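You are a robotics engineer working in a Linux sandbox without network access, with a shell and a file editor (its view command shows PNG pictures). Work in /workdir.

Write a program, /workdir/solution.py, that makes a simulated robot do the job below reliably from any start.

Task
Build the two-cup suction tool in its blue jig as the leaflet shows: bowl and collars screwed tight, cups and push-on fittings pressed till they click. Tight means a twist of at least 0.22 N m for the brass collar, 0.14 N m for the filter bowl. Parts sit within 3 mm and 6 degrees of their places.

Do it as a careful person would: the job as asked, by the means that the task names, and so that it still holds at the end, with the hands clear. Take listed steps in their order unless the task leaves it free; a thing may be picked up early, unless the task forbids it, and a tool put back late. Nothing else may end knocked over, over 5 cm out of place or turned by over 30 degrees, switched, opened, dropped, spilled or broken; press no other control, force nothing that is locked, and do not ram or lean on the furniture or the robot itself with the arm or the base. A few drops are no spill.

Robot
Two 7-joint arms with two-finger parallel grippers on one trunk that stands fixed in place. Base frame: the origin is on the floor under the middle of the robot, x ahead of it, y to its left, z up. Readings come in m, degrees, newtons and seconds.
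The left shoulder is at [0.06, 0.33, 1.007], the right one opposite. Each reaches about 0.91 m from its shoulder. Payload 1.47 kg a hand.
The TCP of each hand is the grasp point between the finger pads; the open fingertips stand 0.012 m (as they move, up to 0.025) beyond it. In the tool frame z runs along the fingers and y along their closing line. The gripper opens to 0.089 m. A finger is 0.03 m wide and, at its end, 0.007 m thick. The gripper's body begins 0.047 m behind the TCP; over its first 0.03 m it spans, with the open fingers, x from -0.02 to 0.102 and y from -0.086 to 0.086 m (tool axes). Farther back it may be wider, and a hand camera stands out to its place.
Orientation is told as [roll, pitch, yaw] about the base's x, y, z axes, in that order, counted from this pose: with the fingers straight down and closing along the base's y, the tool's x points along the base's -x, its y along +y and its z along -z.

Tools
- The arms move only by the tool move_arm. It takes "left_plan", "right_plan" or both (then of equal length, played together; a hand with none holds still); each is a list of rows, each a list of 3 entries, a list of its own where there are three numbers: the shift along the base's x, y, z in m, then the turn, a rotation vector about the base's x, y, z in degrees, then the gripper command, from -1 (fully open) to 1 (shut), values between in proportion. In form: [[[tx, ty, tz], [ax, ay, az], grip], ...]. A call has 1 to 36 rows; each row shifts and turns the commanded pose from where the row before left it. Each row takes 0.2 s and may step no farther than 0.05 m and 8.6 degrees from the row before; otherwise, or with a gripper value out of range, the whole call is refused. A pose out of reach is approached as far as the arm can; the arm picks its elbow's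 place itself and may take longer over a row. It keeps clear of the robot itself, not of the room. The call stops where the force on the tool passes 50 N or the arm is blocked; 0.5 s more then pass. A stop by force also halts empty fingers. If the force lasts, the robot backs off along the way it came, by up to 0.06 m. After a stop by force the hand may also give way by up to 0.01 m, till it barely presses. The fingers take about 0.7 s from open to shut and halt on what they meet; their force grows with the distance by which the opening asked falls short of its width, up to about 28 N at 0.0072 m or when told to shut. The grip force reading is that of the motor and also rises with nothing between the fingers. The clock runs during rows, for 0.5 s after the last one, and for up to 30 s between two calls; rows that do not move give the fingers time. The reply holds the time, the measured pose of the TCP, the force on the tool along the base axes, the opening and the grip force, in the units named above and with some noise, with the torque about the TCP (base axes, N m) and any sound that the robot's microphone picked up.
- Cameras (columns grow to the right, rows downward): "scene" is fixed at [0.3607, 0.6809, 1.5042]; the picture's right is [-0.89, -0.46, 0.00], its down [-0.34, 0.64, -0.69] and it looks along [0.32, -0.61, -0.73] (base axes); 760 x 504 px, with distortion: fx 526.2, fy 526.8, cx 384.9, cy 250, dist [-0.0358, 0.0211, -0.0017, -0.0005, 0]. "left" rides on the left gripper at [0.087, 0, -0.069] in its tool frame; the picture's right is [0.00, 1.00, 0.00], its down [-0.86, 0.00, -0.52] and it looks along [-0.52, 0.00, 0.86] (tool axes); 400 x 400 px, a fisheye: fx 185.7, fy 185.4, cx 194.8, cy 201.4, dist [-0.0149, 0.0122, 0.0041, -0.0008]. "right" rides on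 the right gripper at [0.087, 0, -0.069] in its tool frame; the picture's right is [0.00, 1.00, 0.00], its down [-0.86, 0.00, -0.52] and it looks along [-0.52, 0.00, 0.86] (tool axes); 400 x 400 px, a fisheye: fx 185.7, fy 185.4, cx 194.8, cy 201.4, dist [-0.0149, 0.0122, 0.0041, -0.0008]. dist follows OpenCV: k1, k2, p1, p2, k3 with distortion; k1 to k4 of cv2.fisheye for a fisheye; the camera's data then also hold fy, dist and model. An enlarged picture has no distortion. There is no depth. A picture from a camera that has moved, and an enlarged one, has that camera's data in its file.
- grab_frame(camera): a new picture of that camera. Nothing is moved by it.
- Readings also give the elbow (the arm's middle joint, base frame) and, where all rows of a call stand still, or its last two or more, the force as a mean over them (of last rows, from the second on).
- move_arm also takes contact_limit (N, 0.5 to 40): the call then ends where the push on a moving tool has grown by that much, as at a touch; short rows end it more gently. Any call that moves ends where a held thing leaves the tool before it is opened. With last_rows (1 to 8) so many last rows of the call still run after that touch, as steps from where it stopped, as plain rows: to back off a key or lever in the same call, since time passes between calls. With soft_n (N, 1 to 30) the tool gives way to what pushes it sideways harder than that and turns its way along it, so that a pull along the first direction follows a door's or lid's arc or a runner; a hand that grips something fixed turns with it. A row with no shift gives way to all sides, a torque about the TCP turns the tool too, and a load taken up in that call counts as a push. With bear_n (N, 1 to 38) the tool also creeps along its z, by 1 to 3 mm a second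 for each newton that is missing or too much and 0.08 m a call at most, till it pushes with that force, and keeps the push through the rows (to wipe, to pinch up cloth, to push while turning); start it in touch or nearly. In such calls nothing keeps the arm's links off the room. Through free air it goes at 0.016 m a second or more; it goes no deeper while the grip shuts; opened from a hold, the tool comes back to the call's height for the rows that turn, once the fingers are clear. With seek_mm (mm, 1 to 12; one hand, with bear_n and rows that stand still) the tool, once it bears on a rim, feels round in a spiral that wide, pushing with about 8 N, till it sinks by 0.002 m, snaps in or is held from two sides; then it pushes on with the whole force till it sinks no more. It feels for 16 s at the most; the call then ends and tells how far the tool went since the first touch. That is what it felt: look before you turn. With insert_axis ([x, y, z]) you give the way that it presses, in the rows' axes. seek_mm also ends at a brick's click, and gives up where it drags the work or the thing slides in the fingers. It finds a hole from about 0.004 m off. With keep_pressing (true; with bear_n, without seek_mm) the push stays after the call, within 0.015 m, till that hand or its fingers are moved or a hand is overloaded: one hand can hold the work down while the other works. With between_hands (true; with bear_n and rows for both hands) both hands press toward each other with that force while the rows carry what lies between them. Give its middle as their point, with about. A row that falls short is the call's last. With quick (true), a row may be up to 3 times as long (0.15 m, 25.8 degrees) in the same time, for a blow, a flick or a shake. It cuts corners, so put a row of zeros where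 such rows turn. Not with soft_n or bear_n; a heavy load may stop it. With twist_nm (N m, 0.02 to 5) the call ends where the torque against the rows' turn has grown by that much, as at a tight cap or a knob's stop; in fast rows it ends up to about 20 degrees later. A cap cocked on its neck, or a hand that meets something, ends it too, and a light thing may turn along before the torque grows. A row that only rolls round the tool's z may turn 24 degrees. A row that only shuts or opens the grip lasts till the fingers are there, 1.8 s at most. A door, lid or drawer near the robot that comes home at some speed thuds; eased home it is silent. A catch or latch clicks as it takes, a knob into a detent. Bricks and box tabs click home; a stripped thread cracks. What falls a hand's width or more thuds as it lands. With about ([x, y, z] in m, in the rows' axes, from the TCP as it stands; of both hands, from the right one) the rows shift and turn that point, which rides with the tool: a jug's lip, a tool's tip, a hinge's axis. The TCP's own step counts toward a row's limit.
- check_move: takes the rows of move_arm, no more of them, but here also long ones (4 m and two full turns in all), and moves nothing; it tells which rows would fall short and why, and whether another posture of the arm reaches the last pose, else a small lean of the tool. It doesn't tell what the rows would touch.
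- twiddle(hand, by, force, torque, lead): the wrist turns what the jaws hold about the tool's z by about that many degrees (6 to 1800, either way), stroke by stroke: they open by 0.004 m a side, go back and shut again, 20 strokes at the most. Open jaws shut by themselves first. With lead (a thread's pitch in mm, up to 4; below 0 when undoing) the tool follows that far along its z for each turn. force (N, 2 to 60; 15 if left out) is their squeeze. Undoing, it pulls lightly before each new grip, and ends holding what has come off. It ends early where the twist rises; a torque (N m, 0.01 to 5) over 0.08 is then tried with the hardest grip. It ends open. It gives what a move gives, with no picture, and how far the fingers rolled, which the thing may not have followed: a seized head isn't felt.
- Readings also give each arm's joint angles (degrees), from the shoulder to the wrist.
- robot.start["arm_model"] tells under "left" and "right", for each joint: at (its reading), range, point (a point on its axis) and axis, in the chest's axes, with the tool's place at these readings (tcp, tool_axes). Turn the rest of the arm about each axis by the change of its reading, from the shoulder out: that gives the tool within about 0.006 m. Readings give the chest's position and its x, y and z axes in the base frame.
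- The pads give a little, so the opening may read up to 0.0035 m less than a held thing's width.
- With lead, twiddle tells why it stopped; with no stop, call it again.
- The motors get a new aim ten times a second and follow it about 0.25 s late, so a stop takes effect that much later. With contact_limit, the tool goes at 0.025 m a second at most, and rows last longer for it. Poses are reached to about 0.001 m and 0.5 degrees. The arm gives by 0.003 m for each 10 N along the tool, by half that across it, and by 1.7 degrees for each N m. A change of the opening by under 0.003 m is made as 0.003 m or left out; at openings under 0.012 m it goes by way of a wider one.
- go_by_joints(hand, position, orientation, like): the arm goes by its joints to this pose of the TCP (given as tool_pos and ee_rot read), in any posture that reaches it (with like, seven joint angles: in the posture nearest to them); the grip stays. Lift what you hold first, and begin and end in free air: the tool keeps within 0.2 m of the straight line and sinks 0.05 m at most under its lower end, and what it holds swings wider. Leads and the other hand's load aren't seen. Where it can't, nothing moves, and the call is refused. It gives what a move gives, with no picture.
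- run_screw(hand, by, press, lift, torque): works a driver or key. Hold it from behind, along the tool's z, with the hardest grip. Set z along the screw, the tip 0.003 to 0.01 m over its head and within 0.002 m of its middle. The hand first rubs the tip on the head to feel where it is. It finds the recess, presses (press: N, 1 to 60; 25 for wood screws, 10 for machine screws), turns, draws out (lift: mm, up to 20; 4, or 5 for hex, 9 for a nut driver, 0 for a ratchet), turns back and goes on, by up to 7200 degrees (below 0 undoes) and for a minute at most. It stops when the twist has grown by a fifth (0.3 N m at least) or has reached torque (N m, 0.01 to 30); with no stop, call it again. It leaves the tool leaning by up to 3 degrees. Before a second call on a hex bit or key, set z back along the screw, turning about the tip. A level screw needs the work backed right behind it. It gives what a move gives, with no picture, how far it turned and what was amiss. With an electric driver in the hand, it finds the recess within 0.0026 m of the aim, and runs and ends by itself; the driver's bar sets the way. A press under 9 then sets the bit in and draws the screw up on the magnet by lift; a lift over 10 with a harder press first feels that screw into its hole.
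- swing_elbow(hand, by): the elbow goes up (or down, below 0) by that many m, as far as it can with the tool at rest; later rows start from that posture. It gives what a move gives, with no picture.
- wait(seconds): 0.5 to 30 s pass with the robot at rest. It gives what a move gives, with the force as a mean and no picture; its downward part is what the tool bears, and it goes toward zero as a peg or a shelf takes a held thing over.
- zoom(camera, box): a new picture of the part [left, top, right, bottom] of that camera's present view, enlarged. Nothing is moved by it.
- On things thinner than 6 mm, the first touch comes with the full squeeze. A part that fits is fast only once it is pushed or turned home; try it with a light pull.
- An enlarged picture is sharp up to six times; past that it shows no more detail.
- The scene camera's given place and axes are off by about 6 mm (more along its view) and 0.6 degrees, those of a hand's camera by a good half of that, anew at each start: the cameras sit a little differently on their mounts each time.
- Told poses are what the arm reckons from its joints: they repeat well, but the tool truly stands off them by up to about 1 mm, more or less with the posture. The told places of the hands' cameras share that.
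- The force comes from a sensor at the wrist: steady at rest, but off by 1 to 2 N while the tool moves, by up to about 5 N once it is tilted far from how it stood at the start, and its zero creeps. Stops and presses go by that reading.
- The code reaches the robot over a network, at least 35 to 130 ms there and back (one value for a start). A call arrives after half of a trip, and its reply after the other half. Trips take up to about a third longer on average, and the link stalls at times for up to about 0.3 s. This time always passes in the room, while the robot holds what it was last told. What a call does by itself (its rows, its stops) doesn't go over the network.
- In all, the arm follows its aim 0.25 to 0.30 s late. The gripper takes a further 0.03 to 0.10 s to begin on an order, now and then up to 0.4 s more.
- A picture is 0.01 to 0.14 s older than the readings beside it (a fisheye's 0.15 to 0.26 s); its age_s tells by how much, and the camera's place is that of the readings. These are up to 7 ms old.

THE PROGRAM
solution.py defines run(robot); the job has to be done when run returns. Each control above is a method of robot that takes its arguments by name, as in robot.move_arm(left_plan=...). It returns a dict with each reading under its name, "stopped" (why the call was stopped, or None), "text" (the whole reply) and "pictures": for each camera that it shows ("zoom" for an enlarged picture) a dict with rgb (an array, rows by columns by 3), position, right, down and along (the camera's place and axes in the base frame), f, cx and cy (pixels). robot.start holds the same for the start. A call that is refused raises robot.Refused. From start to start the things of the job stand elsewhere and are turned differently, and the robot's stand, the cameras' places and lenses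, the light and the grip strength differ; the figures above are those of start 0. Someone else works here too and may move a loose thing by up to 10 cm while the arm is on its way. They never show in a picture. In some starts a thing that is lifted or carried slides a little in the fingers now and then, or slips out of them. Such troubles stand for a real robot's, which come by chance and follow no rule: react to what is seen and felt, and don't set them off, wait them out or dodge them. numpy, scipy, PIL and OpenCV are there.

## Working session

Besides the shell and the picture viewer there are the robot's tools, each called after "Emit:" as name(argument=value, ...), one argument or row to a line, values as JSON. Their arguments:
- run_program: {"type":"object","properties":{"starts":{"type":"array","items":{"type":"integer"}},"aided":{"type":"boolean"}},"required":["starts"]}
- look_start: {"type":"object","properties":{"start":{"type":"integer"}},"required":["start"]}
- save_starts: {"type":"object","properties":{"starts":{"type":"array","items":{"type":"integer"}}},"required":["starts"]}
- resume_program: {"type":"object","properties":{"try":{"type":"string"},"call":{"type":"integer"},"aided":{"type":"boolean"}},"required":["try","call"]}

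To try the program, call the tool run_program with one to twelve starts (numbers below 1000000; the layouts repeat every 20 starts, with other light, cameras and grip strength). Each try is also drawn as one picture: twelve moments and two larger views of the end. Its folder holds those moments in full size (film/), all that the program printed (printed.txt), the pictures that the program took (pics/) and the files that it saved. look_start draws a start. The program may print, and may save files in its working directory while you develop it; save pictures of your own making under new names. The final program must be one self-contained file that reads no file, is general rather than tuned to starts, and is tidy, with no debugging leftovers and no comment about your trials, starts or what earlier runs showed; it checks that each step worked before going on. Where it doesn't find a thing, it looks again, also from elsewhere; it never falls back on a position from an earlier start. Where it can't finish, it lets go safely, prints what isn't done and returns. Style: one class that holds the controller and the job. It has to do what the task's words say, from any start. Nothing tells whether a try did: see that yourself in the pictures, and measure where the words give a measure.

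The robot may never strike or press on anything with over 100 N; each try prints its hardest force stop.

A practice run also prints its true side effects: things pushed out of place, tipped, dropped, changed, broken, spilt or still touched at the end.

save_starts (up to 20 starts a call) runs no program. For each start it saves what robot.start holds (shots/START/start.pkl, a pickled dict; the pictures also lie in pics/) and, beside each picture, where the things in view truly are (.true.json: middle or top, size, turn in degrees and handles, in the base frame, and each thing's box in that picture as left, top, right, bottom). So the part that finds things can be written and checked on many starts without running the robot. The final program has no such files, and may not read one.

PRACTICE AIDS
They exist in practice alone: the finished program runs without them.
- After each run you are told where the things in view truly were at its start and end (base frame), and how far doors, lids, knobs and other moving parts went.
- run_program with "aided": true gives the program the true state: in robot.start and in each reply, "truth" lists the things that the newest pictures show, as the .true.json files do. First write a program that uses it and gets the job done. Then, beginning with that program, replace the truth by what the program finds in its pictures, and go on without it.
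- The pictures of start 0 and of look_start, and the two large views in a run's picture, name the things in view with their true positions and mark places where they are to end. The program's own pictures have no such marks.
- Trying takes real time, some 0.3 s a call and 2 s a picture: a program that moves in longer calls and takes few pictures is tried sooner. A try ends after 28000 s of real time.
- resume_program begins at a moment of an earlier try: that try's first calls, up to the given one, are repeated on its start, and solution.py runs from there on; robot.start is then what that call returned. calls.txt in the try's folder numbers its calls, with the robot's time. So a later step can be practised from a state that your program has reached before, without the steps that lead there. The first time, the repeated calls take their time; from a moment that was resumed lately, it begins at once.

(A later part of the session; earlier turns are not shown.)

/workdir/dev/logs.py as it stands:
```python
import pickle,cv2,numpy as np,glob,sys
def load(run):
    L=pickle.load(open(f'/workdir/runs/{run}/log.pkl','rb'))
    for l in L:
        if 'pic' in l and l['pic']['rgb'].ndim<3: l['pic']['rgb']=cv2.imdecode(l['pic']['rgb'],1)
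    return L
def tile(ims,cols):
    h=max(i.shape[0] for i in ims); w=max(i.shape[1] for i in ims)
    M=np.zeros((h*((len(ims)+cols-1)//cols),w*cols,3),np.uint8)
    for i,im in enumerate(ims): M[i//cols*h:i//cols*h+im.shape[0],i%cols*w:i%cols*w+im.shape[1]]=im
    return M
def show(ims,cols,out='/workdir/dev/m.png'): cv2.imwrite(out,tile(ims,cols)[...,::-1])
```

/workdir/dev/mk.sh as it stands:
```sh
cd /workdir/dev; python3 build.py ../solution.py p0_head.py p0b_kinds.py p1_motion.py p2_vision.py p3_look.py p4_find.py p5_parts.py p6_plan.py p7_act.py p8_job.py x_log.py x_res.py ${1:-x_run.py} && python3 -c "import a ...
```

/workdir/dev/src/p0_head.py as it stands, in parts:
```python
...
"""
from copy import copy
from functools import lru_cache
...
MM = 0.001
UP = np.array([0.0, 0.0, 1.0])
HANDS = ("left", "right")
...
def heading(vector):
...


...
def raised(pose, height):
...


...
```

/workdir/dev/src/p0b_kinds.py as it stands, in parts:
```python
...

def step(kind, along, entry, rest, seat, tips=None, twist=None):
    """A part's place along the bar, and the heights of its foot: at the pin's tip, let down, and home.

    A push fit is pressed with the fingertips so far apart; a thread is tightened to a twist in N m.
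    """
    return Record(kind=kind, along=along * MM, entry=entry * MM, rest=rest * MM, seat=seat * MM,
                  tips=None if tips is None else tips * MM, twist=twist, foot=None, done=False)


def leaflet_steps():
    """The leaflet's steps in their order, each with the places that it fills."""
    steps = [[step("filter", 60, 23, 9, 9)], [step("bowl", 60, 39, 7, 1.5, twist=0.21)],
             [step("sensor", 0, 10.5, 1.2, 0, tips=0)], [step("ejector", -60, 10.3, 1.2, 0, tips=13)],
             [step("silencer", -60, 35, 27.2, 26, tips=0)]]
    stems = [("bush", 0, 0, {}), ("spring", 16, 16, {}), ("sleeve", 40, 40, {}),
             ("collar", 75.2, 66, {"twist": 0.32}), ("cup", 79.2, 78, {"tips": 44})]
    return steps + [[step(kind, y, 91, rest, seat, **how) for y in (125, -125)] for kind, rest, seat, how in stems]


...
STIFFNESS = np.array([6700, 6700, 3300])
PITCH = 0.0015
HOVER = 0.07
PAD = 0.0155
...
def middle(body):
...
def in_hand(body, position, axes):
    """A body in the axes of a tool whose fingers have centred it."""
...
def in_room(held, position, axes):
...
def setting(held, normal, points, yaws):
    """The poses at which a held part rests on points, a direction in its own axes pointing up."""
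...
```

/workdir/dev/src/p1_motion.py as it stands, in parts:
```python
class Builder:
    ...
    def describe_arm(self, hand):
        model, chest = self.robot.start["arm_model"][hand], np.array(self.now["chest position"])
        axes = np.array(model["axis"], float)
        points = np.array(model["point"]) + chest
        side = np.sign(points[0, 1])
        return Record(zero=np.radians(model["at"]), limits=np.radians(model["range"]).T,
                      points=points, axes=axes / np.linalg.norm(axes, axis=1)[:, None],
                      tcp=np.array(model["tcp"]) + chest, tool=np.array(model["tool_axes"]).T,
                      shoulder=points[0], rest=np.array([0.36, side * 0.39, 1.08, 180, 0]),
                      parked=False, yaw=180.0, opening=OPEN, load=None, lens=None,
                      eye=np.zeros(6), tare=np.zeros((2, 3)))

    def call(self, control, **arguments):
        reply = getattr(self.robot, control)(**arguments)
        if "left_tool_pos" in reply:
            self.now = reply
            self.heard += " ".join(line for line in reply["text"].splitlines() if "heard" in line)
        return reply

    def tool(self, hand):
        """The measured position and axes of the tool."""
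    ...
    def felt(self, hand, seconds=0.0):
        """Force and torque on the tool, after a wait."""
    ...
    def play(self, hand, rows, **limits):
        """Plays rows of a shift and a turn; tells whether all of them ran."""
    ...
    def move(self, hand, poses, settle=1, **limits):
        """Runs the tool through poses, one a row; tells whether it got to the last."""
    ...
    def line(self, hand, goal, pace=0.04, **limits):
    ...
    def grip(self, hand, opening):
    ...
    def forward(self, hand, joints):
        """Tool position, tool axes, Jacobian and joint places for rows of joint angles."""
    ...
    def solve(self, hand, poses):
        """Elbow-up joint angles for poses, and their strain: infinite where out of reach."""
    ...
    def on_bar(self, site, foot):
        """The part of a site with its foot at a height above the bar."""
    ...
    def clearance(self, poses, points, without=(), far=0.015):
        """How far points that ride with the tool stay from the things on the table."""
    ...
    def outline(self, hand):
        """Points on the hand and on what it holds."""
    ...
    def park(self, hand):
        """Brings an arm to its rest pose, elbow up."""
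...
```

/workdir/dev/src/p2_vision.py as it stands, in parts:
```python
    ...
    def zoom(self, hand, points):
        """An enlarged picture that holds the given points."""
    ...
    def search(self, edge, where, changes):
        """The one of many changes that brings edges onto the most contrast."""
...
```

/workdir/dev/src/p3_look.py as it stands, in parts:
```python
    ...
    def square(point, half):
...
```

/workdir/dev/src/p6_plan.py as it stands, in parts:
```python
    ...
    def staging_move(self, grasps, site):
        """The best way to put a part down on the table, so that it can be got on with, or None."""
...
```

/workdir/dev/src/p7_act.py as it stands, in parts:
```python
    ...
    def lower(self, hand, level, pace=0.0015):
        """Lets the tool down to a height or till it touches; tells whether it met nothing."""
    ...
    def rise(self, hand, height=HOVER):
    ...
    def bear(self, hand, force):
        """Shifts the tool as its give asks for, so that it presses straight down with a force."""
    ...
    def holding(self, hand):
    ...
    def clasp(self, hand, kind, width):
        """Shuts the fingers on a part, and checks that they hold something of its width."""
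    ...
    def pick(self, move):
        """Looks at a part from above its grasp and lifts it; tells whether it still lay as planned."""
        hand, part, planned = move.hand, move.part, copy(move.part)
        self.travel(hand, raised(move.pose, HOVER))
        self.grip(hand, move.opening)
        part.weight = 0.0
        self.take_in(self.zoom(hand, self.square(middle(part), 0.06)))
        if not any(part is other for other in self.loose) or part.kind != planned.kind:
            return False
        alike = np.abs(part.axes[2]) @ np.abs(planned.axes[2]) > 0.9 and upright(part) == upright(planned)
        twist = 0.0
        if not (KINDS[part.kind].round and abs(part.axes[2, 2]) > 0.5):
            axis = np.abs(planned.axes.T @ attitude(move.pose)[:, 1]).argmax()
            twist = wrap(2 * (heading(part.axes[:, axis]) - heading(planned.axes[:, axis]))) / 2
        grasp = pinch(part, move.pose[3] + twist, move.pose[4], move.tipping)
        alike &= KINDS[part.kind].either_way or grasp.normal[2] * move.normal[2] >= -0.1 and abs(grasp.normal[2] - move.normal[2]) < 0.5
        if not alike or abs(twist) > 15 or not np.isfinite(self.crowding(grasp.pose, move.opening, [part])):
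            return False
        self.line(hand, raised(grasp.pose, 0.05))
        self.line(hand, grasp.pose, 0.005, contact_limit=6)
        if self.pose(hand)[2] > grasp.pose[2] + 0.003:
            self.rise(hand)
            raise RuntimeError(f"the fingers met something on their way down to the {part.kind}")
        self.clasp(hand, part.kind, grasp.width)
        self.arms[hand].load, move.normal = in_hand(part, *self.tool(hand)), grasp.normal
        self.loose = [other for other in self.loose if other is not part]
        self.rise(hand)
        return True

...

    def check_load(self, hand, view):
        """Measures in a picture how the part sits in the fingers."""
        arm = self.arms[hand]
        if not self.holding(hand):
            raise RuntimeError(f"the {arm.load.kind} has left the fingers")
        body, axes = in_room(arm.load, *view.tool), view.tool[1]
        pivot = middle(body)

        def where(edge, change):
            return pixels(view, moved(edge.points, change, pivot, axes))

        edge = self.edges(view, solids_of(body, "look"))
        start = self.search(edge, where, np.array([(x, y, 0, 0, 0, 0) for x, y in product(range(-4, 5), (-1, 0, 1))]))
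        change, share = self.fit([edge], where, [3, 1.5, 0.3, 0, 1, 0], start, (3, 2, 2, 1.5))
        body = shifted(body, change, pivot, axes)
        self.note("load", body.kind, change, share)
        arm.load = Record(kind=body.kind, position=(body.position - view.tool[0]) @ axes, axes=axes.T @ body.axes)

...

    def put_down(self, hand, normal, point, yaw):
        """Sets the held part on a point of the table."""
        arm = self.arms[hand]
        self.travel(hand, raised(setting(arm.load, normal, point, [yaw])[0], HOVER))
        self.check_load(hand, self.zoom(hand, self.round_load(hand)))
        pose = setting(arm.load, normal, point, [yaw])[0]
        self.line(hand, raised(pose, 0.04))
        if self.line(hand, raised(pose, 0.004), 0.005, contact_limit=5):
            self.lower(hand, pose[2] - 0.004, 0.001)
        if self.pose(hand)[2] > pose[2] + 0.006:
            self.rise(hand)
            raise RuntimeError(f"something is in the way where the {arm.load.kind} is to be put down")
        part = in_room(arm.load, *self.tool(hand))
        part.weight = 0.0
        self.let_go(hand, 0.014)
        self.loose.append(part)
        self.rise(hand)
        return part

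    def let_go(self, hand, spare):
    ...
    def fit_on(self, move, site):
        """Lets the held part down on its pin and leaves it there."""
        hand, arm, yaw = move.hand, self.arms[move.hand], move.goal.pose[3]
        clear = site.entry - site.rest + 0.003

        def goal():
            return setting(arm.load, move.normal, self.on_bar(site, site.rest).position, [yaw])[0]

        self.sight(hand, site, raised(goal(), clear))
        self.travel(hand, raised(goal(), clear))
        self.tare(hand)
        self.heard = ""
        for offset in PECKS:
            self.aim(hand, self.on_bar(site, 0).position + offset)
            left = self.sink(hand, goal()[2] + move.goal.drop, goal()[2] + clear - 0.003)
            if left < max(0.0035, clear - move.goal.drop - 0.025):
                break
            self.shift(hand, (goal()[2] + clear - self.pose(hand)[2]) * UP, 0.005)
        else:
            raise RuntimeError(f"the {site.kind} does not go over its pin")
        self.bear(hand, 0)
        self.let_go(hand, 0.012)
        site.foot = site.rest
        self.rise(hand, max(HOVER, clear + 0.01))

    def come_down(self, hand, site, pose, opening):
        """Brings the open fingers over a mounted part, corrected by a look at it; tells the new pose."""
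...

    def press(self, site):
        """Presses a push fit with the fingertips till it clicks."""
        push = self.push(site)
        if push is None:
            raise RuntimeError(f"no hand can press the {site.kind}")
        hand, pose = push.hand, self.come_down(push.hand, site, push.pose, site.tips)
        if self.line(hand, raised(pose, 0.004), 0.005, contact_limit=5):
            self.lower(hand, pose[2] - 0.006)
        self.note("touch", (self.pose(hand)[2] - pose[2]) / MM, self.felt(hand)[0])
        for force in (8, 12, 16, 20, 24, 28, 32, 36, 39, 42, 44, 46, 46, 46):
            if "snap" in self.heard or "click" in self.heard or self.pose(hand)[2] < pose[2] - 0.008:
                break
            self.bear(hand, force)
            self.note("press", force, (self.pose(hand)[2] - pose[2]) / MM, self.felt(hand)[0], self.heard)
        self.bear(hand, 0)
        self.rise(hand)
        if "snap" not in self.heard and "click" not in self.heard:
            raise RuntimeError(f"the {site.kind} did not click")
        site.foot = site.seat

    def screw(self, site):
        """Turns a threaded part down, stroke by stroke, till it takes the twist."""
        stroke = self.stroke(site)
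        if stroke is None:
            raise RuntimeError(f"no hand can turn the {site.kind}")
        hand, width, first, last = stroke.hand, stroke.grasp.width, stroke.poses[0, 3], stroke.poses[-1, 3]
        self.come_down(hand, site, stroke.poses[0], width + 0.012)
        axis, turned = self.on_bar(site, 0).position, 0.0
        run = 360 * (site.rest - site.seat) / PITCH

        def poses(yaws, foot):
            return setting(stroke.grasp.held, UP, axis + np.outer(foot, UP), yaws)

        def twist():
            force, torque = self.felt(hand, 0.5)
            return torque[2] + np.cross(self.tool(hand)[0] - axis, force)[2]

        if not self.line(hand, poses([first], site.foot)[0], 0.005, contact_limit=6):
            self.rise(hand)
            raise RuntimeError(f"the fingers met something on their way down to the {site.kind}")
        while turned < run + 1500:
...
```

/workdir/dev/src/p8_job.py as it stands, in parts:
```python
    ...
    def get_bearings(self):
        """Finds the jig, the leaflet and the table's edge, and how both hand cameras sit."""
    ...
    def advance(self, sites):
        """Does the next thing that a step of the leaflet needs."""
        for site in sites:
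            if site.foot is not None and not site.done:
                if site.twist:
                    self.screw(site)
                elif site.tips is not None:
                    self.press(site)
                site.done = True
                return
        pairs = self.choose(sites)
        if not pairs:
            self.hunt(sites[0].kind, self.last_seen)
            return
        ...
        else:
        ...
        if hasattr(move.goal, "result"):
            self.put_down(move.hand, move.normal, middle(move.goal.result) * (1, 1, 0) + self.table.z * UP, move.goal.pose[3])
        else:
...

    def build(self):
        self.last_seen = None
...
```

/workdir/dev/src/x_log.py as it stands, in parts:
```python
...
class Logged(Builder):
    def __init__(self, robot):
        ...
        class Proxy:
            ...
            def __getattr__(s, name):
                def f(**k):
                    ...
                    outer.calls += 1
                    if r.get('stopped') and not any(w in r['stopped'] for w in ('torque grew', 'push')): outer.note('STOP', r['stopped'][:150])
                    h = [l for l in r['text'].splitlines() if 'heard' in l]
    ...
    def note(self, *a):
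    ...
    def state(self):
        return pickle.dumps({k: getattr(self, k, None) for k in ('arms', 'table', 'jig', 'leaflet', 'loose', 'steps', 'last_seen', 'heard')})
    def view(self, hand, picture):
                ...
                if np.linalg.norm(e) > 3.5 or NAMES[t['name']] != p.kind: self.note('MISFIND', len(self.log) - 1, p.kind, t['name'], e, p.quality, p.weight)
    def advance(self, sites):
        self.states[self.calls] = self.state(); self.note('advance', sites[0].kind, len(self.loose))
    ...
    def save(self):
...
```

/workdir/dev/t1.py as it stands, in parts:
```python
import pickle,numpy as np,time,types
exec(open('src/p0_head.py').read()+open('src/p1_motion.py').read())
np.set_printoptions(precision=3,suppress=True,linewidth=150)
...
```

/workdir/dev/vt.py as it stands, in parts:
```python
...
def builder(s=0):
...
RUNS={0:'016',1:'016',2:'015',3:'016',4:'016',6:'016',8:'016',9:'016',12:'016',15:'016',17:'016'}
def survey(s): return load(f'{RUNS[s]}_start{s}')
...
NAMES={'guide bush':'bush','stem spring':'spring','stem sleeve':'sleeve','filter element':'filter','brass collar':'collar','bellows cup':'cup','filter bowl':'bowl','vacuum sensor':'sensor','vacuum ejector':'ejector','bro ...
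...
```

Emit:
resume_program(
  try="runs/017_start0",
  call=188,
  aided=true,
)

```text
start 0: the program ran to its end; ended at 349 s after 42 calls; force stops 0; side effects: none; picture: runs/018_start0/film.png
truly, at the start (base frame, m): guide bush middle [0.741, 0.364, 0.748], turned -86.0 degrees; stem spring middle [0.615, 0.33, 0.752], turned -62.0 degrees; stem sleeve middle [0.571, 0.147, 0.753], turned 82.0 degrees; guide bush middle [0.58, -0.223, 0.748], turned 138.0 degrees; stem spring middle [0.527, 0.132, 0.752], turned -135.0 degrees; stem sleeve middle [0.79, 0.083, 0.753], turned -176.0 degrees; filter element middle [0.705, 0.412, 0.755], turned 67.0 degrees; brass collar middle [0.748, 0.302, 0.746], turned -94.0 degrees; bellows cup middle [0.577, 0.233, 0.752], turned 13.0 degrees; brass collar middle [0.777, -0.123, 0.746], turned -43.0 degrees; bellows cup middle [0.68, -0.283, 0.752], turned -157.0 degrees; filter bowl middle [0.584, -0.12, 0.757], turned -148.0 degrees; vacuum sensor middle [0.552, 0.385, 0.752], turned -148.0 degrees; vacuum ejector middle [0.521, 0.005, 0.753], turned 47.0 degrees; bronze silencer middle [0.766, -0.062, 0.749], turned -165.0 degrees; tool bar middle [0.68, 0.09, 0.825], turned -90.0 degrees
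truly, at the end (base frame, m): guide bush middle [0.741, 0.364, 0.748], turned -86.0 degrees; stem spring middle [0.615, 0.33, 0.752], turned -62.0 degrees; stem sleeve middle [0.571, 0.147, 0.753], turned 82.0 degrees; guide bush middle [0.58, -0.223, 0.748], turned 138.0 degrees; stem spring middle [0.527, 0.132, 0.752], turned -135.0 degrees; stem sleeve middle [0.79, 0.083, 0.753], turned -176.0 degrees; filter element middle [0.68, 0.151, 0.83], turned 35.0 degrees; brass collar middle [0.748, 0.302, 0.746], turned -94.0 degrees; bellows cup middle [0.577, 0.233, 0.752], turned 13.0 degrees; brass collar middle [0.777, -0.123, 0.746], turned -43.0 degrees; bellows cup middle [0.68, -0.283, 0.752], turned -157.0 degrees; filter bowl middle [0.68, 0.15, 0.83], turned 45.0 degrees; vacuum sensor middle [0.552, 0.385, 0.752], turned -148.0 degrees; vacuum ejector middle [0.521, 0.005, 0.753], turned 47.0 degrees; tool bar middle [0.68, 0.09, 0.825], turned -90.0 degrees; suction tool leaflet middle [0.949, 0.107, 0.873], turned -84.0 degrees
3] [0.6, 0.2, 0.1] [0.0, 0.12, 0.24] 0.0333 27.5 []
10 322.5 [-0.1, 0.1, 31.4] [0.8, -0.7, 0.1] [0.25, 0.07, 0.24] 0.0333 27.6 []
11 323.4 [-0.2, 0.0, 28.9] [1.0, -0.8, 0.2] [-0.01, 0.04, 0.53] 0.0333 27.3 []
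12 324.3 [-0.2, 0.0, 26.0] [1.8, -0.4, 0.1] [0.02, 0.02, 0.65] 0.0336 27.7 []
13 325.1 [-0.2, 0.0, 22.9] [1.5, 0.4, -0.1] [-0.03, -0.01, 0.52] 0.0339 27.2 []
14 326.0 [-0.1, 0.1, 20.0] [-0.2, -0.2, 0.0] [0.03, 0.03, 0.48] 0.0339 27.8 []
15 326.8 [-0.1, 0.1, 17.0] [0.3, -0.4, 0.1] [0.02, 0.02, 0.47] 0.0343 27.6 []
16 327.7 [0.0, 0.2, 13.8] [0.4, -0.3, 0.2] [0.01, 0.07, 0.42] 0.0343 27.9 []
17 328.5 [-0.1, 0.2, 10.7] [0.6, -0.1, 0.0] [-0.01, 0.06, 0.34] 0.0343 27.9 []
18 329.4 [0.0, 0.2, 7.3] [0.2, -0.6, 0.0] [0.01, 0.0, 0.3] 0.0339 27.7 []
19 330.2 [-0.2, 0.2, 4.3] [0.2, 0.0, -0.2] [-0.01, 0.03, 0.16] 0.0336 28.0 []
20 331.1 [-0.2, 0.2, 1.7] [-0.8, 0.2, -0.2] [0.0, 0.05, 0.37] 0.0336 27.9 []
21 331.9 [-0.1, 0.2, -0.9] [2.0, -0.7, 0.0] [0.07, 0.05, 0.49] 0.0333 27.1 []
22 332.8 [-0.3, 0.1, -4.2] [0.7, -1.9, 0.0] [-0.07, 0.04, 0.6] 0.0336 27.5 []
23 333.6 [-0.2, 0.2, -7.2] [0.0, -0.8, 0.4] [0.0, -0.02, 0.56] 0.0339 27.6 []
24 334.4 [-0.1, 0.2, -10.1] [0.4, -0.4, 0.0] [-0.02, 0.04, 0.51] 0.0339 28.1 []
25 335.3 [-0.3, 0.1, -13.2] [0.6, -1.4, 0.1] [-0.05, 0.04, 0.43] 0.0343 27.6 []
26 336.9 [-0.2, 0.1, -16.6] [0.3, -0.7, -0.1] [0.03, 0.05, 0.38] 0.0343 27.7 []
27 337.8 [-0.2, 0.0, -19.5] [1.1, -1.7, 1.4] [-0.01, -0.01, 0.34] 0.0343 27.1 []
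28 338.6 [-0.2, -0.1, -22.5] [0.6, -2.2, 2.3] [-0.03, 0.0, 0.3] 0.0339 28.7 []
29 339.5 [-0.2, 0.0, -25.8] [0.1, -1.2, 1.2] [-0.01, 0.03, 0.2] 0.0336 27.7 []
30 340.3 [-0.1, -0.1, -28.4] [-0.2, -0.5, 2.2] [0.0, 0.02, 0.24] 0.0333 27.5 []
31 341.2 [0.1, 0.0, -31.1] [-1.2, -0.3, 2.6] [0.03, -0.01, 0.63] 0.0333 27.0 []
32 342.0 [0.0, 0.1, -33.9] [0.4, -1.2, 0.6] [-0.02, -0.02, 0.63] 0.0336 27.7 []
33 342.9 [-0.1, -0.1, -37.3] [-3.0, 0.0, 1.2] [0.06, -0.01, 0.48] 0.0339 27.8 []
34 343.7 [0.0, 0.0, -40.2] [-2.2, -0.6, 0.5] [0.07, 0.04, 0.44] 0.0339 27.9 []
35 344.6 [-0.2, 0.2, -42.3] [-2.2, -0.2, 0.3] [0.06, 0.05, 0.41] 0.0343 27.9 []
36 345.6 [-0.1, 0.1, -42.5] [-1.2, 0.2, -0.2] [0.08, -0.08, 0.4] 0.0343 27.9 []
37 346.5 [0.0, 0.1, -42.5] [-0.9, 0.3, -0.2] [0.0, -0.07, 0.03] 0.0343 28.3 []
38 347.3 [0.1, 0.0, -42.5] [-0.9, 0.1, -0.2] [-0.02, -0.05, 0.2] 0.0343 28.2 []
39 348.1 [0.1, 0.0, -42.6] [-0.8, 0.2, -0.2] [-0.02, -0.06, 0.2] 0.0343 27.8 []
open 349.2 [0.1, 0.0, -43.1] [0.0, 0.3, 0.0] [-0.03, -0.01, 0.0] 0.0504 0.2 []
```

```bash
cd /workdir; head -14 runs/018_start0/printed.txt | cut -c1-150; cat shots/0/pics/000_scene.true.json | python3 -c "
import json,sys
d=json.load(sys.stdin); print(d if isinstance(d,dict) and len(str(d))<1500 else str(d)[:2500])"
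```

```text
start 309.2 [0.0, 0.0, 159.9] [0.2, 0.0, -0.1] [-0.03, 0.04, -0.04] 0.0333 27.6 []
96 312.3 [0.0, 0.0, 63.8] [1.1, 0.1, -0.2] [0.01, 0.05, -0.01] 0.0333 27.8 []
0 313.1 [0.1, 0.0, 60.9] [0.6, -0.1, 0.1] [-0.02, 0.1, 0.02] 0.0333 27.5 []
1 314.0 [0.0, 0.0, 58.2] [1.7, -0.6, -0.1] [-0.05, 0.11, 0.05] 0.0333 27.7 []
2 314.8 [0.1, 0.0, 54.9] [0.9, 0.0, 0.0] [0.03, 0.1, 0.06] 0.0333 27.9 []
3 315.7 [0.1, 0.0, 52.1] [0.9, 0.2, 0.2] [0.03, 0.12, 0.1] 0.0333 27.9 []
4 316.5 [0.0, -0.1, 49.2] [1.4, -0.5, -0.2] [0.21, 0.14, 0.14] 0.0333 27.2 []
5 317.4 [0.0, -0.1, 46.4] [1.2, -0.6, -0.3] [0.16, 0.1, 0.13] 0.0333 27.2 []
6 318.2 [-0.1, -0.1, 43.3] [1.0, -0.4, 0.0] [0.16, 0.09, 0.15] 0.0333 27.5 []
7 319.1 [0.0, -0.1, 40.3] [1.1, -0.5, -0.1] [-0.01, 0.14, 0.21] 0.0333 27.6 []
8 320.0 [0.1, 0.0, 37.4] [0.9, -0.5, -0.1] [-0.01, 0.11, 0.22] 0.0333 27.2 []
9 320.8 [0.1, 0.1, 34.3] [0.6, 0.2, 0.1] [0.0, 0.12, 0.24] 0.0333 27.5 []
10 322.5 [-0.1, 0.1, 31.4] [0.8, -0.7, 0.1] [0.25, 0.07, 0.24] 0.0333 27.6 []
11 323.4 [-0.2, 0.0, 28.9] [1.0, -0.8, 0.2] [-0.01, 0.04, 0.53] 0.0333 27.3 []
{'time_s': 0.0, 'things': [{'name': 'guide bush', 'centre': [0.741, 0.364, 0.748], 'size': [0.026, 0.026, 0.016], 'yaw': -86.0, 'tilt': 0, 'foot_top_z': [0.74, 0.756], 'box': [267, 362, 284, 381]}, {'name': 'stem spring', 'centre': [0.615, 0.33, 0.752], 'size': [0.02, 0.019, 0.024], 'yaw': -62.0, 'tilt': 0, 'foot_top_z': [0.74, 0.764], 'box': [345, 377, 359, 395]}, {'name': 'stem sleeve', 'centre': [0.571, 0.147, 0.753], 'size': [0.024, 0.024, 0.026], 'yaw': 82.0, 'tilt': 0, 'foot_top_z': [0.74, 0.766], 'box': [418, 304, 433, 323]}, {'name': 'guide bush', 'centre': [0.58, -0.223, 0.748], 'size': [0.026, 0.026, 0.016], 'yaw': 138.0, 'tilt': 0, 'foot_top_z': [0.74, 0.756], 'box': [485, 188, 498, 201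]}, {'name': 'stem spring', 'centre': [0.527, 0.132, 0.752], 'size': [0.02, 0.019, 0.024], 'yaw': -135.0, 'tilt': 0, 'foot_top_z': [0.74, 0.764], 'box': [446, 310, 457, 325]}, {'name': 'stem sleeve', 'centre': [0.79, 0.083, 0.753], 'size': [0.024, 0.024, 0.026], 'yaw': -176.0, 'tilt': 0, 'foot_top_z': [0.74, 0.766], 'box': [332, 242, 345, 259]}, {'name': 'filter element', 'centre': [0.705, 0.412, 0.755], 'size': [0.018, 0.018, 0.03], 'yaw': 67.0, 'tilt': 0, 'foot_top_z': [0.74, 0.77], 'box': [268, 393, 282, 412]}, {'name': 'brass collar', 'centre': [0.748, 0.302, 0.746], 'size': [0.042, 0.042, 0.012], 'yaw': -94.0, 'tilt': 0, 'foot_top_z': [0.74, 0.752], 'box': [281, 331, 307, 354]}, {'name': 'bellows cup', 'centre': [0.577, 0.233, 0.752], 'size': [0.054, 0.054, 0.024], 'yaw': 13.0, 'tilt': 0, 'foot_top_z': [0.74, 0.764], 'box': [385, 332, 417, 365]}, {'name': 'brass collar', 'centre': [0.777, -0.123, 0.746], 'size': [0.042, 0.042, 0.012], 'yaw': -43.0, 'tilt': 0, 'foot_top_z': [0.74, 0.752], 'box': [382, 187, 401, 203]}, {'name': 'bellows cup', 'centre': [0.68, -0.283, 0.752], 'size': [0.054, 0.054, 0.024], 'yaw': -157.0, 'tilt': 0, 'foot_top_z': [0.74, 0.764], 'box': [448, 154, 472, 175]}, {'name': 'filter bowl', 'centre': [0.584, -0.12, 0.757], 'size': [0.035, 0.035, 0.044], 'yaw': -148.0, 'tilt': 91, 'foot_top_z': [0.74, 0.775], 'box': [461, 210, 485, 228]}, {'name': 'vacuum sensor', 'centre': [0.552, 0.385, 0.752], 'size': [0.024, 0.024, 0.036], 'yaw': -148.0, 'tilt': 90, 'foot_top_z': [0.74, 0.764], 'box': [357, 424, 382, 443]}, {'name': 'vacuum ejector', 'centre': [0.521, 0.005, 0.753], 'size': [0.026, 0.038, 0.035], 'yaw': 47.0, 'tilt': 90, 'foot_top_z': [0.74, 0.766], 'box': [471, 257, 493, 284]}, {'name': 'bronze silencer', 'centre': [0.766, -0.062, 0.74
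```

```bash
cd /workdir; for s in 3 9; do grep " turn " runs/017_start$s/notes.txt | cut -c1-100 | head -12; grep -v " turn " runs/017_start$s/notes.txt | cut -c1-140 | head -24; done
```

```text
144 207 turn 136.6 0.042 [-1.949 -1.782  1.4  ] None 
150 219 turn 272.6 0.0 [0.794 0.769 3.096] None 
156 232 turn 408.6 -0.01 [ 1.345 -1.461  0.099] None 
162 246 turn 544.6 -0.022 [-0.015  1.837 -0.3  ] None 
168 260 turn 680.502 -0.02 [-1.196 -3.934  0.396] None 
174 273 turn 816.502 -0.03 [0.336 0.018 0.096] None 
180 286 turn 952.403 -0.049 [ 0.527 -0.266  0.097] None 
186 298 turn 1066.303 -0.16 [1.118 0.264 0.197] stopped in row 16 (left hand): the torque grew by th
188 300 turn 1068.003 -0.16 [-0.177  0.146  0.197] stopped in row 2 (left hand): the torque grew by 
190 302 turn 1069.303 -0.14 [ 0.926 -0.068 -0.203] stopped in row 2 (left hand): the torque grew by 
192 304 turn 1070.503 -0.17 [ 0.629 -0.182  0.098] stopped in row 2 (left hand): the torque grew by 
194 306 turn 1071.603 -0.131 [ 1.031 -0.394 -0.402] stopped in row 2 (left hand): the torque grew by
60 87 MISFIND 22 bowl filter bowl [ 3.07  -5.029  0.5  ] 0.895 0.433
66 95 advance filter 15
66 95 move left filter [  0.664   0.564   0.775 135.      0.   ] [  0.63    0.149   0.85  135.      0.   ] 0.114
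80 120 load filter [ 0.156 -1.093  0.028  0.    -0.108  0.   ] 0.689
80 120 bar 689 [-0.526  2.006 -0.323  0.     0.     0.   ] 0.959
90 131 sink True -0.128 [0.902 0.4   2.6  ]
93 135 advance filter 14
93 135 advance bowl 14
93 135 move left bowl [  0.576  -0.177   0.77  210.875  45.   ] [  0.45    0.171   0.776 200.    -45.   ] 2.524
104 153 load bowl [-2.771 -0.178 -0.036  0.     0.46   0.   ] 0.735
107 156 STOP stopped in row 7 (left hand): the force on the tool changed by as much as was asked; the commanded pose now lies on the row's l
109 161 advance bowl 14
109 161 move left bowl [  0.439   0.166   0.79  154.702   0.   ] [  0.63    0.151   0.862 135.     -0.   ] 0.06
120 177 load bowl [-1.315 -0.783 -0.035  0.    -0.103  0.   ] 0.945
120 177 bar 524 [-0.118 -0.316 -0.193  0.     0.     0.   ] 0.935
130 188 sink True -0.459 [-0.4  0.1  2.3]
133 192 advance bowl 13
137 195 bar 770 [-0.02  -0.323 -0.064  0.     0.     0.   ] 0.894
1289 1419 Traceback (most recent call last):
  File "solution.py", line 1686, in run
    try: b.build()
         ~~~~~~~^^
  File "solution.py", line 1632, in build
    self.advance(sites)
148 218 turn 135.7 -0.03 [-0.159 -0.26  -0.001] None 
154 231 turn 271.7 0.01 [ 0.007 -0.456  2.498] None 
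160 243 turn 407.6 -0.03 [-0.741  0.643  0.   ] None 
166 256 turn 543.6 -0.04 [-1.205  1.219 -0.001] None 
172 269 turn 679.3 -0.03 [ 0.341 -0.342  0.1  ] None 
178 282 turn 815.0 -0.03 [-0.041 -0.157  0.301] None 
184 294 turn 951.099 -0.04 [-0.005 -0.382  0.199] None 
190 306 turn 1067.599 -0.17 [ 0.389 -0.244 -0.2  ] stopped in row 16 (left hand): the torque grew by
192 308 turn 1068.799 -0.19 [ 0.488 -0.146 -0.3  ] stopped in row 2 (left hand): the torque grew by 
194 310 turn 1070.699 -0.11 [ 0.286 -0.149  0.1  ] stopped in row 2 (left hand): the torque grew by 
196 312 turn 1072.499 -0.22 [ 0.285  0.048 -0.1  ] stopped in row 2 (left hand): the torque grew by 
198 314 turn 1074.499 -0.21 [ 0.683  0.246 -0.   ] stopped in row 3 (left hand): the torque grew by 
56 81 MISFIND 21 silencer bronze silencer [5.995 0.569 0.   ] 0.833 0.405
65 93 advance filter 15
65 93 move left filter [  0.562   0.221   0.775 240.      0.   ] [  0.682   0.101   0.85  240.      0.   ] 0.236
79 116 load filter [-0.913 -0.7    0.016  0.     0.803  0.   ] 0.471
79 116 bar 567 [-2.084 -0.648 -0.041  0.     0.     0.   ] 0.958
89 127 sink True -0.1 [-0.099 -0.2    2.7  ]
92 130 advance filter 14
92 130 advance bowl 14
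92 130 move right bowl [  0.56    0.315   0.77  251.456  45.   ] [  0.484  -0.037   0.776 280.    -45.   ] 2.012
105 154 load bowl [-1.711  0.558 -0.425  0.     0.562  0.   ] 0.664
108 157 STOP stopped in row 9 (right hand): the force on the tool changed by as much as was asked; the commanded pose now lies on the row's 
110 162 advance bowl 14
110 162 move left bowl [  0.486  -0.049   0.789 264.971   0.   ] [  0.68    0.101   0.861 270.     -0.   ] 0.175
124 186 load bowl [ 0.352 -0.669  0.309  0.    -0.104  0.   ] 0.823
124 186 bar 350 [ 0.473 -0.098 -0.152  0.     0.     0.   ] 0.951
134 197 sink True -0.606 [-0.799  0.501  2.2  ]
137 201 advance bowl 13
141 206 bar 772 [ 0.117 -0.297 -0.092  0.     0.     0.   ] 0.905
1353 1454 STOP stopped in row 3 (left hand): the held thing left the tool; the commanded pose is now the measured one
1363 1470 Traceback (most recent call last):
  File "solution.py", line 1686, in run
    try: b.build()
         ~~~~~~~^^
  File "solution.py", line 1632, in build
```

```bash
cd /workdir/dev; cat > t12.py <<'E'
from vt import *
b=builder(0); a=b.arms['right']; print(np.degrees(a.limits)); print(a.points, np.degrees(a.zero))
for q4 in (60,50,43,35,30,25,20,15,10,0):
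    q=np.radians([[0,0,0,q4,0,0,0.]]); p,ax,J,pl=b.forward('right',q); print(q4, np.linalg.norm(pl[0,1:]-pl[0,1],axis=1))
b.jig=Record(kind='jig',position=np.array([2,2,.8]),axes=np.eye(3))
for tilt in (0,5,10,15,20,30):
  out=[]
  for z in (.77,.85):
    R=np.arange(.6,.95,.005); P=np.array([[.06+r*np.cos(.35),-.33+r*np.sin(.35),z,200,tilt] for r in R])
    q,s=b.solve('right',P); k=np.flatnonzero(np.isfinite(s))[-1]; m=np.linalg.norm(b.forward('right',q)[0]-P[:,:3],axis=1)<0.002
    out+=[z,R[k].round(3),'kin',R[np.flatnonzero(m)[-1]].round(3),np.degrees(q[np.flatnonzero(m)[-1],3]).round()]
  print(tilt,*out)
E
python3 t12.py; grep -rn "fall short" ../runs/*/printed.txt | head -8 | cut -c1-400
```

```text
[[-175. -116. -175.   -3. -175.  -95. -175.]
 [ 175.  118.  175.  181.  175.  178.  175.]]
[[ 0.06 -0.33  1.01]
 [ 0.06 -0.33  1.01]
 [ 0.01 -0.38  1.29]
 [ 0.05 -0.35  1.3 ]
 [ 0.32 -0.13  1.31]
 [ 0.32 -0.13  1.31]
 [ 0.38 -0.09  1.21]] [  45.35  -14.69   -7.1   116.94   -1.87   77.63 -141.11]
60 [0.   0.29 0.3  0.62 0.62 0.74]
50 [0.   0.29 0.3  0.63 0.63 0.75]
43 [0.   0.29 0.3  0.64 0.64 0.76]
35 [0.   0.29 0.3  0.65 0.65 0.76]
30 [0.   0.29 0.3  0.65 0.65 0.76]
25 [0.   0.29 0.3  0.65 0.65 0.76]
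20 [0.   0.29 0.3  0.65 0.65 0.76]
15 [0.   0.29 0.3  0.65 0.65 0.76]
10 [0.   0.29 0.3  0.64 0.64 0.75]
0 [0.   0.29 0.3  0.64 0.64 0.74]
0 0.77 0.71 kin 0.725 26.0 0.85 0.705 kin 0.72 23.0
5 0.77 0.735 kin 0.745 30.0 0.85 0.73 kin 0.74 29.0
10 0.77 0.755 kin 0.765 31.0 0.85 0.75 kin 0.765 23.0
15 0.77 0.775 kin 0.785 30.0 0.85 0.77 kin 0.785 23.0
20 0.77 0.79 kin 0.805 23.0 0.85 0.79 kin 0.805 23.0
30 0.77 0.825 kin 0.835 27.0 0.85 0.825 kin 0.84 23.0
../runs/004_start0/printed.txt:29:{'stopped': None, 'text': 'right hand would fall short: row 1 (row 1: joint 7 at its end (1 is at the shoulder); short by 0.002 m and 16.0 degrees; another posture of the arm reaches the last pose)', 'right hand would fall short': 'row 1 (row 1: joint 7 at its end (1 is at the shoulder); short by 0.002 m and 16.0 degrees; another posture of the arm reaches the las
../runs/004_start0/printed.txt:30:{'stopped': None, 'text': 'right hand would fall short: row 2 (row 2: joint 7 at its end (1 is at the shoulder); short by 0.0 m and 7.0 degrees; another posture of the arm reaches the last pose)', 'right hand would fall short': 'row 2 (row 2: joint 7 at its end (1 is at the shoulder); short by 0.0 m and 7.0 degrees; another posture of the arm reaches the last pose
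../runs/013_start1/printed.txt:21:0.79 left hand would fall short: row 1 (row 1: the arm is stretched; short by 0.015 m and 0.0 degrees; no clear posture reaches the last pose from here; it does with the tool turned by [0.0, -15.0, 0.0] degrees about the base axes)
../runs/013_start1/printed.txt:22:0.8 left hand would fall short: row 1 (row 1: the arm is stretched; short by 0.028 m and 0.0 degrees; no clear posture reaches the last pose from here; it does with the tool turned by [21.0, -21.0, 0.0] degrees about the base axes)
../runs/013_start12/printed.txt:21:0.79 left hand would fall short: row 1 (row 1: the arm is stretched; short by 0.014 m and 0.0 degrees; no clear posture reaches the last pose from here; it does with the tool turned by [0.0, -15.0, 0.0] degrees about the base axes)
../runs/013_start12/printed.txt:22:0.8 left hand would fall short: row 1 (row 1: the arm is stretched; short by 0.026 m and 0.0 degrees; no clear posture reaches the last pose from here; it does with the tool turned by [21.0, -21.0, 0.0] degrees about the base axes)
../runs/013_start2/printed.txt:21:0.79 left hand would fall short: row 1 (row 1: the arm is stretched; short by 0.013 m and 0.0 degrees; no clear posture reaches the last pose from here; it does with the tool turned by [0.0, -15.0, 0.0] degrees about the base axes)
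../runs/013_start2/printed.txt:22:0.8 left hand would fall short: row 1 (row 1: the arm is stretched; short by 0.026 m and 0.0 degrees; no clear posture reaches the last pose from here; it does with the tool turned by [21.0, -21.0, 0.0] degrees about the base axes)
```

```bash
cd /workdir/dev; cat > t13.py <<'E'
from vt import *
import glob
leaf=pickle.load(open('leaf.pkl','rb')); LAY={}
for s in range(20):
    T={}
    for f in glob.glob(f'../shots/{s}/pics/*.true.json')+glob.glob(f'../shots/{s+20}/pics/*.true.json'):
        for t in json.load(open(f))['things']: T[(t['name'],tuple(t['centre']))]=t
    if s in RUNS:
        for l in survey(s):
            for t in l['truth']: T[(t['name'],tuple(t['centre']))]=t
    LAY[s]=list(T.values())
    print(s,sum(t['name'] in NAMES for t in T.values()),[(t['name'][-7:],t['centre'],t['yaw']) for t in T.values() if t['name'] not in NAMES], (leaf[s][0].position, heading(leaf[s][0].axes[:,0]).round()) if s in leaf else '')
pickle.dump(LAY,open('lay.pkl','wb'))
E
python3 t13.py; ls ../shots
```

```text
0 15 [('ool bar', [0.68, 0.09, 0.825], -90.0)] (array([0.86, 0.1 , 0.74]), np.float64(5.0))
1 15 [('ool bar', [0.68, 0.14, 0.825], -90.0), ('leaflet', [0.916, 0.025, 0.873], -92.0)] (array([0.82, 0.03, 0.74]), np.float64(-1.0))
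2 15 [('ool bar', [0.78, 0.14, 0.825], -90.0), ('leaflet', [0.959, 0.009, 0.873], -90.0)] (array([0.86, 0.01, 0.74]), np.float64(1.0))
3 15 [('ool bar', [0.63, 0.09, 0.825], -90.0)] (array([0.83, 0.13, 0.74]), np.float64(-9.0))
4 15 [('ool bar', [0.68, 0.04, 0.825], -90.0)] (array([ 0.85, -0.06,  0.74]), np.float64(-7.0))
5 15 [('ool bar', [0.68, 0.04, 0.825], -90.0)] 
6 15 [('ool bar', [0.63, -0.01, 0.825], -90.0)] (array([ 0.85, -0.12,  0.74]), np.float64(21.0))
7 15 [('ool bar', [0.68, 0.09, 0.825], -90.0)] 
8 15 [('ool bar', [0.68, -0.01, 0.825], -90.0)] (array([0.89, 0.03, 0.74]), np.float64(-19.0))
9 15 [('ool bar', [0.68, 0.04, 0.825], -90.0)] (array([0.89, 0.08, 0.74]), np.float64(11.0))
10 15 [('ool bar', [0.68, 0.09, 0.825], -90.0)] 
11 15 [] 
12 15 [('ool bar', [0.73, 0.09, 0.825], -90.0), ('leaflet', [0.97, -0.046, 0.873], -97.0)] (array([ 0.88, -0.03,  0.74]), np.float64(-7.0))
13 15 [] 
14 15 [('ool bar', [0.63, 0.09, 0.825], -90.0)] 
15 15 [('ool bar', [0.73, 0.09, 0.825], -90.0), ('leaflet', [0.959, 0.087, 0.873], -88.0)] (array([0.86, 0.08, 0.74]), np.float64(3.0))
16 15 [('ool bar', [0.63, 0.09, 0.825], -90.0)] 
17 15 [('ool bar', [0.68, 0.04, 0.825], -90.0), ('leaflet', [0.867, -0.008, 0.873], -94.0)] (array([ 0.77, -0.  ,  0.74]), np.float64(-5.0))
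18 15 [('ool bar', [0.68, 0.09, 0.825], -90.0)] 
19 15 [] 
0
1
10
11
12
13
14
15
16
17
18
19
2
3
4
5
6
7
8
9
```

```bash
cd /workdir/dev; python3 - <<'E'
import re
p='src/p7_act.py'; s=open(p).read()
i=s.index('    def press(self, site):')
s=s[:i]+'''    def press(self, site):
        """Presses a push fit with the fingertips till it clicks."""
        push = self.push(site)
        if push is None:
            raise RuntimeError(f"no hand can press the {site.kind}")
        hand, pose = push.hand, self.come_down(push.hand, site, push.pose, site.tips)
        if self.line(hand, raised(pose, 0.004), 0.005, contact_limit=5):
            self.lower(hand, pose[2] - 0.006)
        self.note("touch", (self.pose(hand)[2] - pose[2]) / MM, self.felt(hand)[0])
        for _ in range(36):
            force = self.felt(hand)[0]
            if self.clicked or self.pose(hand)[2] < pose[2] - 0.012 or force[2] > 46:
                break
            self.bear(hand, min(force[2] + max(6 - np.hypot(*force[:2]), 1), 48))
            self.note("press", (self.pose(hand)[2] - pose[2]) / MM, self.felt(hand)[0])
        self.bear(hand, 0)
        self.rise(hand)
        if not self.clicked:
            raise RuntimeError(f"the {site.kind} did not click")
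        site.foot = site.seat
        self.inspect(hand, site)

    def screw(self, site):
        """Turns a threaded part down, stroke by stroke, till it takes the twist.

        It turns fast under the robot's guard, and in small steps once that has felt a twist.
        """
        stroke = self.stroke(site)
        if stroke is None:
            raise RuntimeError(f"no hand can turn the {site.kind}")
        hand, width, first, last = stroke.hand, stroke.grasp.width, stroke.poses[0, 3], stroke.poses[-1, 3]
        self.come_down(hand, site, raised(stroke.poses[0], site.foot - site.rest), width + 0.012)
        axis, lead = self.on_bar(site, 0).position, (site.rest - site.seat) / site.run
        idle, twists, wary = [], [], 0

        def twist():
            force, torque = self.felt(hand)
            return torque[2] + np.cross(self.tool(hand)[0] - axis, force)[2]

        def tight():
            return len(twists) > 2 and np.mean(twists[-3:]) > site.twist

        for _ in range(int((site.run + 540) / (first - last)) + 2):
            yaws = np.linspace(self.pose(hand)[3], first, int(abs(first - self.pose(hand)[3]) / 8) + 2)[1:]
            poses = setting(stroke.grasp.held, UP, axis + site.foot * UP, yaws)
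            if not (self.move(hand, poses) if idle else self.line(hand, poses[-1], 0.005, contact_limit=6)):
                raise RuntimeError(f"the fingers met something beside the {site.kind}")
            idle = idle[-5:] + [twist()]
            self.clasp(hand, site.kind, width)
            seating = -0.0005 * UP
            while self.pose(hand)[3] > last + 2.5 and not tight():
                yaw, give = self.pose(hand)[3], self.felt(hand)[0] * (1, 1, 0) / 9000
                axis += give
                pace = 2 if wary else 4 if site.foot < site.seat + 150 * lead else 8
                count = 1 if wary else int(np.ceil(min(yaw - last, 140) / pace))
                pace = min(pace, (yaw - last) / count)
                rows = [((give + seating) / count - pace * lead * UP, -pace * UP)] * count
                about = ((axis - self.tool(hand)[0]) * (1, 1, 0)).tolist()
                free = self.play(hand, rows, about=about, **({} if wary else {"twist_nm": 0.13}))
                self.arms[hand].yaw, seating = yaw - count * pace / 2, 0 * UP
                site.foot = max(site.foot - (yaw - self.pose(hand)[3]) * lead, site.seat)
                twists = twists + [twist() - np.mean(idle)] if wary else []
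                wary = 6 if not free or np.mean(twists[-3:] or 0) > 0.06 else max(wary - 1, 0)
                self.note("turn", self.pose(hand)[3], (site.foot - site.seat) / lead, twist() - np.mean(idle), self.felt(hand)[0], free)
            self.grip(hand, width + 0.012)
            idle.append(twist())
            if tight():
                break
        self.rise(hand)
        if not tight():
            raise RuntimeError(f"the {site.kind} does not come tight")
        site.foot = site.seat
        self.inspect(hand, site)

    def inspect(self, hand, site):
        """Looks whether a part sits on its pin at the height where it should."""
        part = self.on_bar(site, site.foot)
        view = self.zoom(hand, np.vstack([self.square(part.position, 0.035), self.square(part.position + 0.04 * UP, 0.03)]))
'''
s=s.replace('''        self.heard = ""
''','''        self.clicked = False
''').replace('''        self.rise(hand, max(HOVER, clear + 0.01))
''','''        self.rise(hand, max(HOVER, clear + 0.01))
        self.inspect(hand, site)
''').replace("self.arms[hand].load, move.normal = in_hand(part, *self.tool(hand)), grasp.normal","self.arms[hand].load, self.arms[hand].move, move.normal = in_hand(part, *self.tool(hand)), move, grasp.normal")
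open(p,'w').write(s)

p='src/p1_motion.py'; s=open(p).read()
s=s.replace('self.heard = ""','self.clicked = False\n        self.last_seen = None').replace('''            self.heard += " ".join(line for line in reply["text"].splitlines() if "heard" in line)
''','''            self.clicked |= bool(re.search("heard:.*(snap|click)", reply["text"]))
''').replace('load=None, lens=None','load=None, move=None, lens=None')
open(p,'w').write(s)
p='src/p0_head.py'; s=open(p).read()
s=s.replace('from copy import copy','import re\nfrom copy import copy'); open(p,'w').write(s)
p='src/p0b_kinds.py'; s=open(p).read()
s=s.replace('tips=None, twist=None):','tips=None, twist=None, run=None):').replace('twist=twist, foot','twist=twist, run=run, foot').replace('twist=0.21','twist=0.19, run=1070').replace('{"twist": 0.32}','{"twist": 0.29, "run": 2250}').replace('a thread is tightened to a twist in N m.','a thread runs for about so many\n    degrees and is tightened to a twist in N m.').replace('PITCH = 0.0015\n','')
open(p,'w').write(s)

p='src/p8_job.py'; s=open(p).read()
i=s.index('    def build(self):')
s=s[:i]+'''    def recover(self, sites):
        """Frees the hands after a trouble: they back off and put down what they still hold."""
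        for hand, arm in self.arms.items():
            if arm.parked:
                continue
            if arm.load is not None and not self.holding(hand):
                arm.load, self.last_seen = None, self.tool(hand)[0]
            if arm.load is None and self.holding(hand):
                self.let_go(hand, 0.012)
            for _ in range(3):
                if self.clearance(self.pose(hand)[None], self.outline(hand))[0] < 0.012:
                    self.rise(hand, 0.05)
            if arm.load is not None:
                arm.move.held, arm.move.cost = arm.load, 0.0
                if self.staging_move([arm.move], sites[0]) is None:
                    raise RuntimeError(f"there is no place to put the {arm.load.kind} down")
                self.put_down(arm.move)

    def carry_out(self, sites):
        """Works at a step of the leaflet till it is done, through troubles."""
        troubles = []
        for _ in range(30):
            try:
                if troubles and troubles[-1]:
                    self.recover(sites)
                    troubles.append(None)
                self.advance(sites)
            except (RuntimeError, self.robot.Refused) as trouble:
                self.note("TROUBLE", trouble)
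                troubles.append(trouble)
                if sum(map(bool, troubles)) > 5:
                    raise
            if all(site.done for site in sites):
                return
        raise RuntimeError(f"the {sites[0].kind} keeps getting away")

    def build(self):
        if self.jig is None:
            self.get_bearings()
        for sites in self.steps:
            if not all(site.done for site in sites):
                self.carry_out(sites)
        for hand in HANDS:
            self.park(hand)
'''
s=s.replace('''self.put_down(move.hand, move.normal, middle(move.goal.result) * (1, 1, 0) + self.table.z * UP, move.goal.pose[3])''','self.put_down(move)')
open(p,'w').write(s)
p='src/p7_act.py'; s=open(p).read()
s=s.replace('''    def put_down(self, hand, normal, point, yaw):
        """Sets the held part on a point of the table."""
        arm = self.arms[hand]
''','''    def put_down(self, move):
        """Sets the held part on the table."""
        hand, arm, normal, yaw = move.hand, self.arms[move.hand], move.normal, move.goal.pose[3]
        point = np.append(middle(move.goal.result)[:2], self.table.z)
''').replace('''        self.rise(hand)
        return part
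''','''        self.rise(hand)
''')
open(p,'w').write(s)
p='src/x_log.py'; s=open(p).read()
s=s.replace("('torque grew', 'push')","('torque grew', 'push', 'force on the tool changed')").replace("'heard')})","'clicked')})")
s=s.replace("    def advance(self, sites):","""    def check_load(self, hand, view):
        super().check_load(hand, view)
        p = in_room(self.arms[hand].load, *view.tool)
        T = [t for t in self.truth or [] if NAMES.get(t['name']) == p.kind]
        if T:
            t = min(T, key=lambda t: np.linalg.norm(middle(p) - t['centre'])); e = (t['centre'] - middle(p)) / MM @ view.tool[1]
            tilt = t['tilt'] - np.degrees(np.arccos(np.clip(p.axes[2, 2], -1, 1)))
            self.note('SLID' if np.linalg.norm(e) > 2.5 or abs(tilt) > 3 else 'inhand', len(self.log) - 1, e.round(1), round(tilt))
    def advance(self, sites):""")
open(p,'w').write(s)
E
cat > src/x_run.py <<'E'

def finish(b):
    try: b.build()
    except Exception as e:
        b.note(traceback.format_exc()); print('FAILED', b.calls, repr(e)[:150])
    b.save()
def run(robot):
    finish(Logged(robot))
E
sh mk.sh
```

```text
1760 ../solution.py
```

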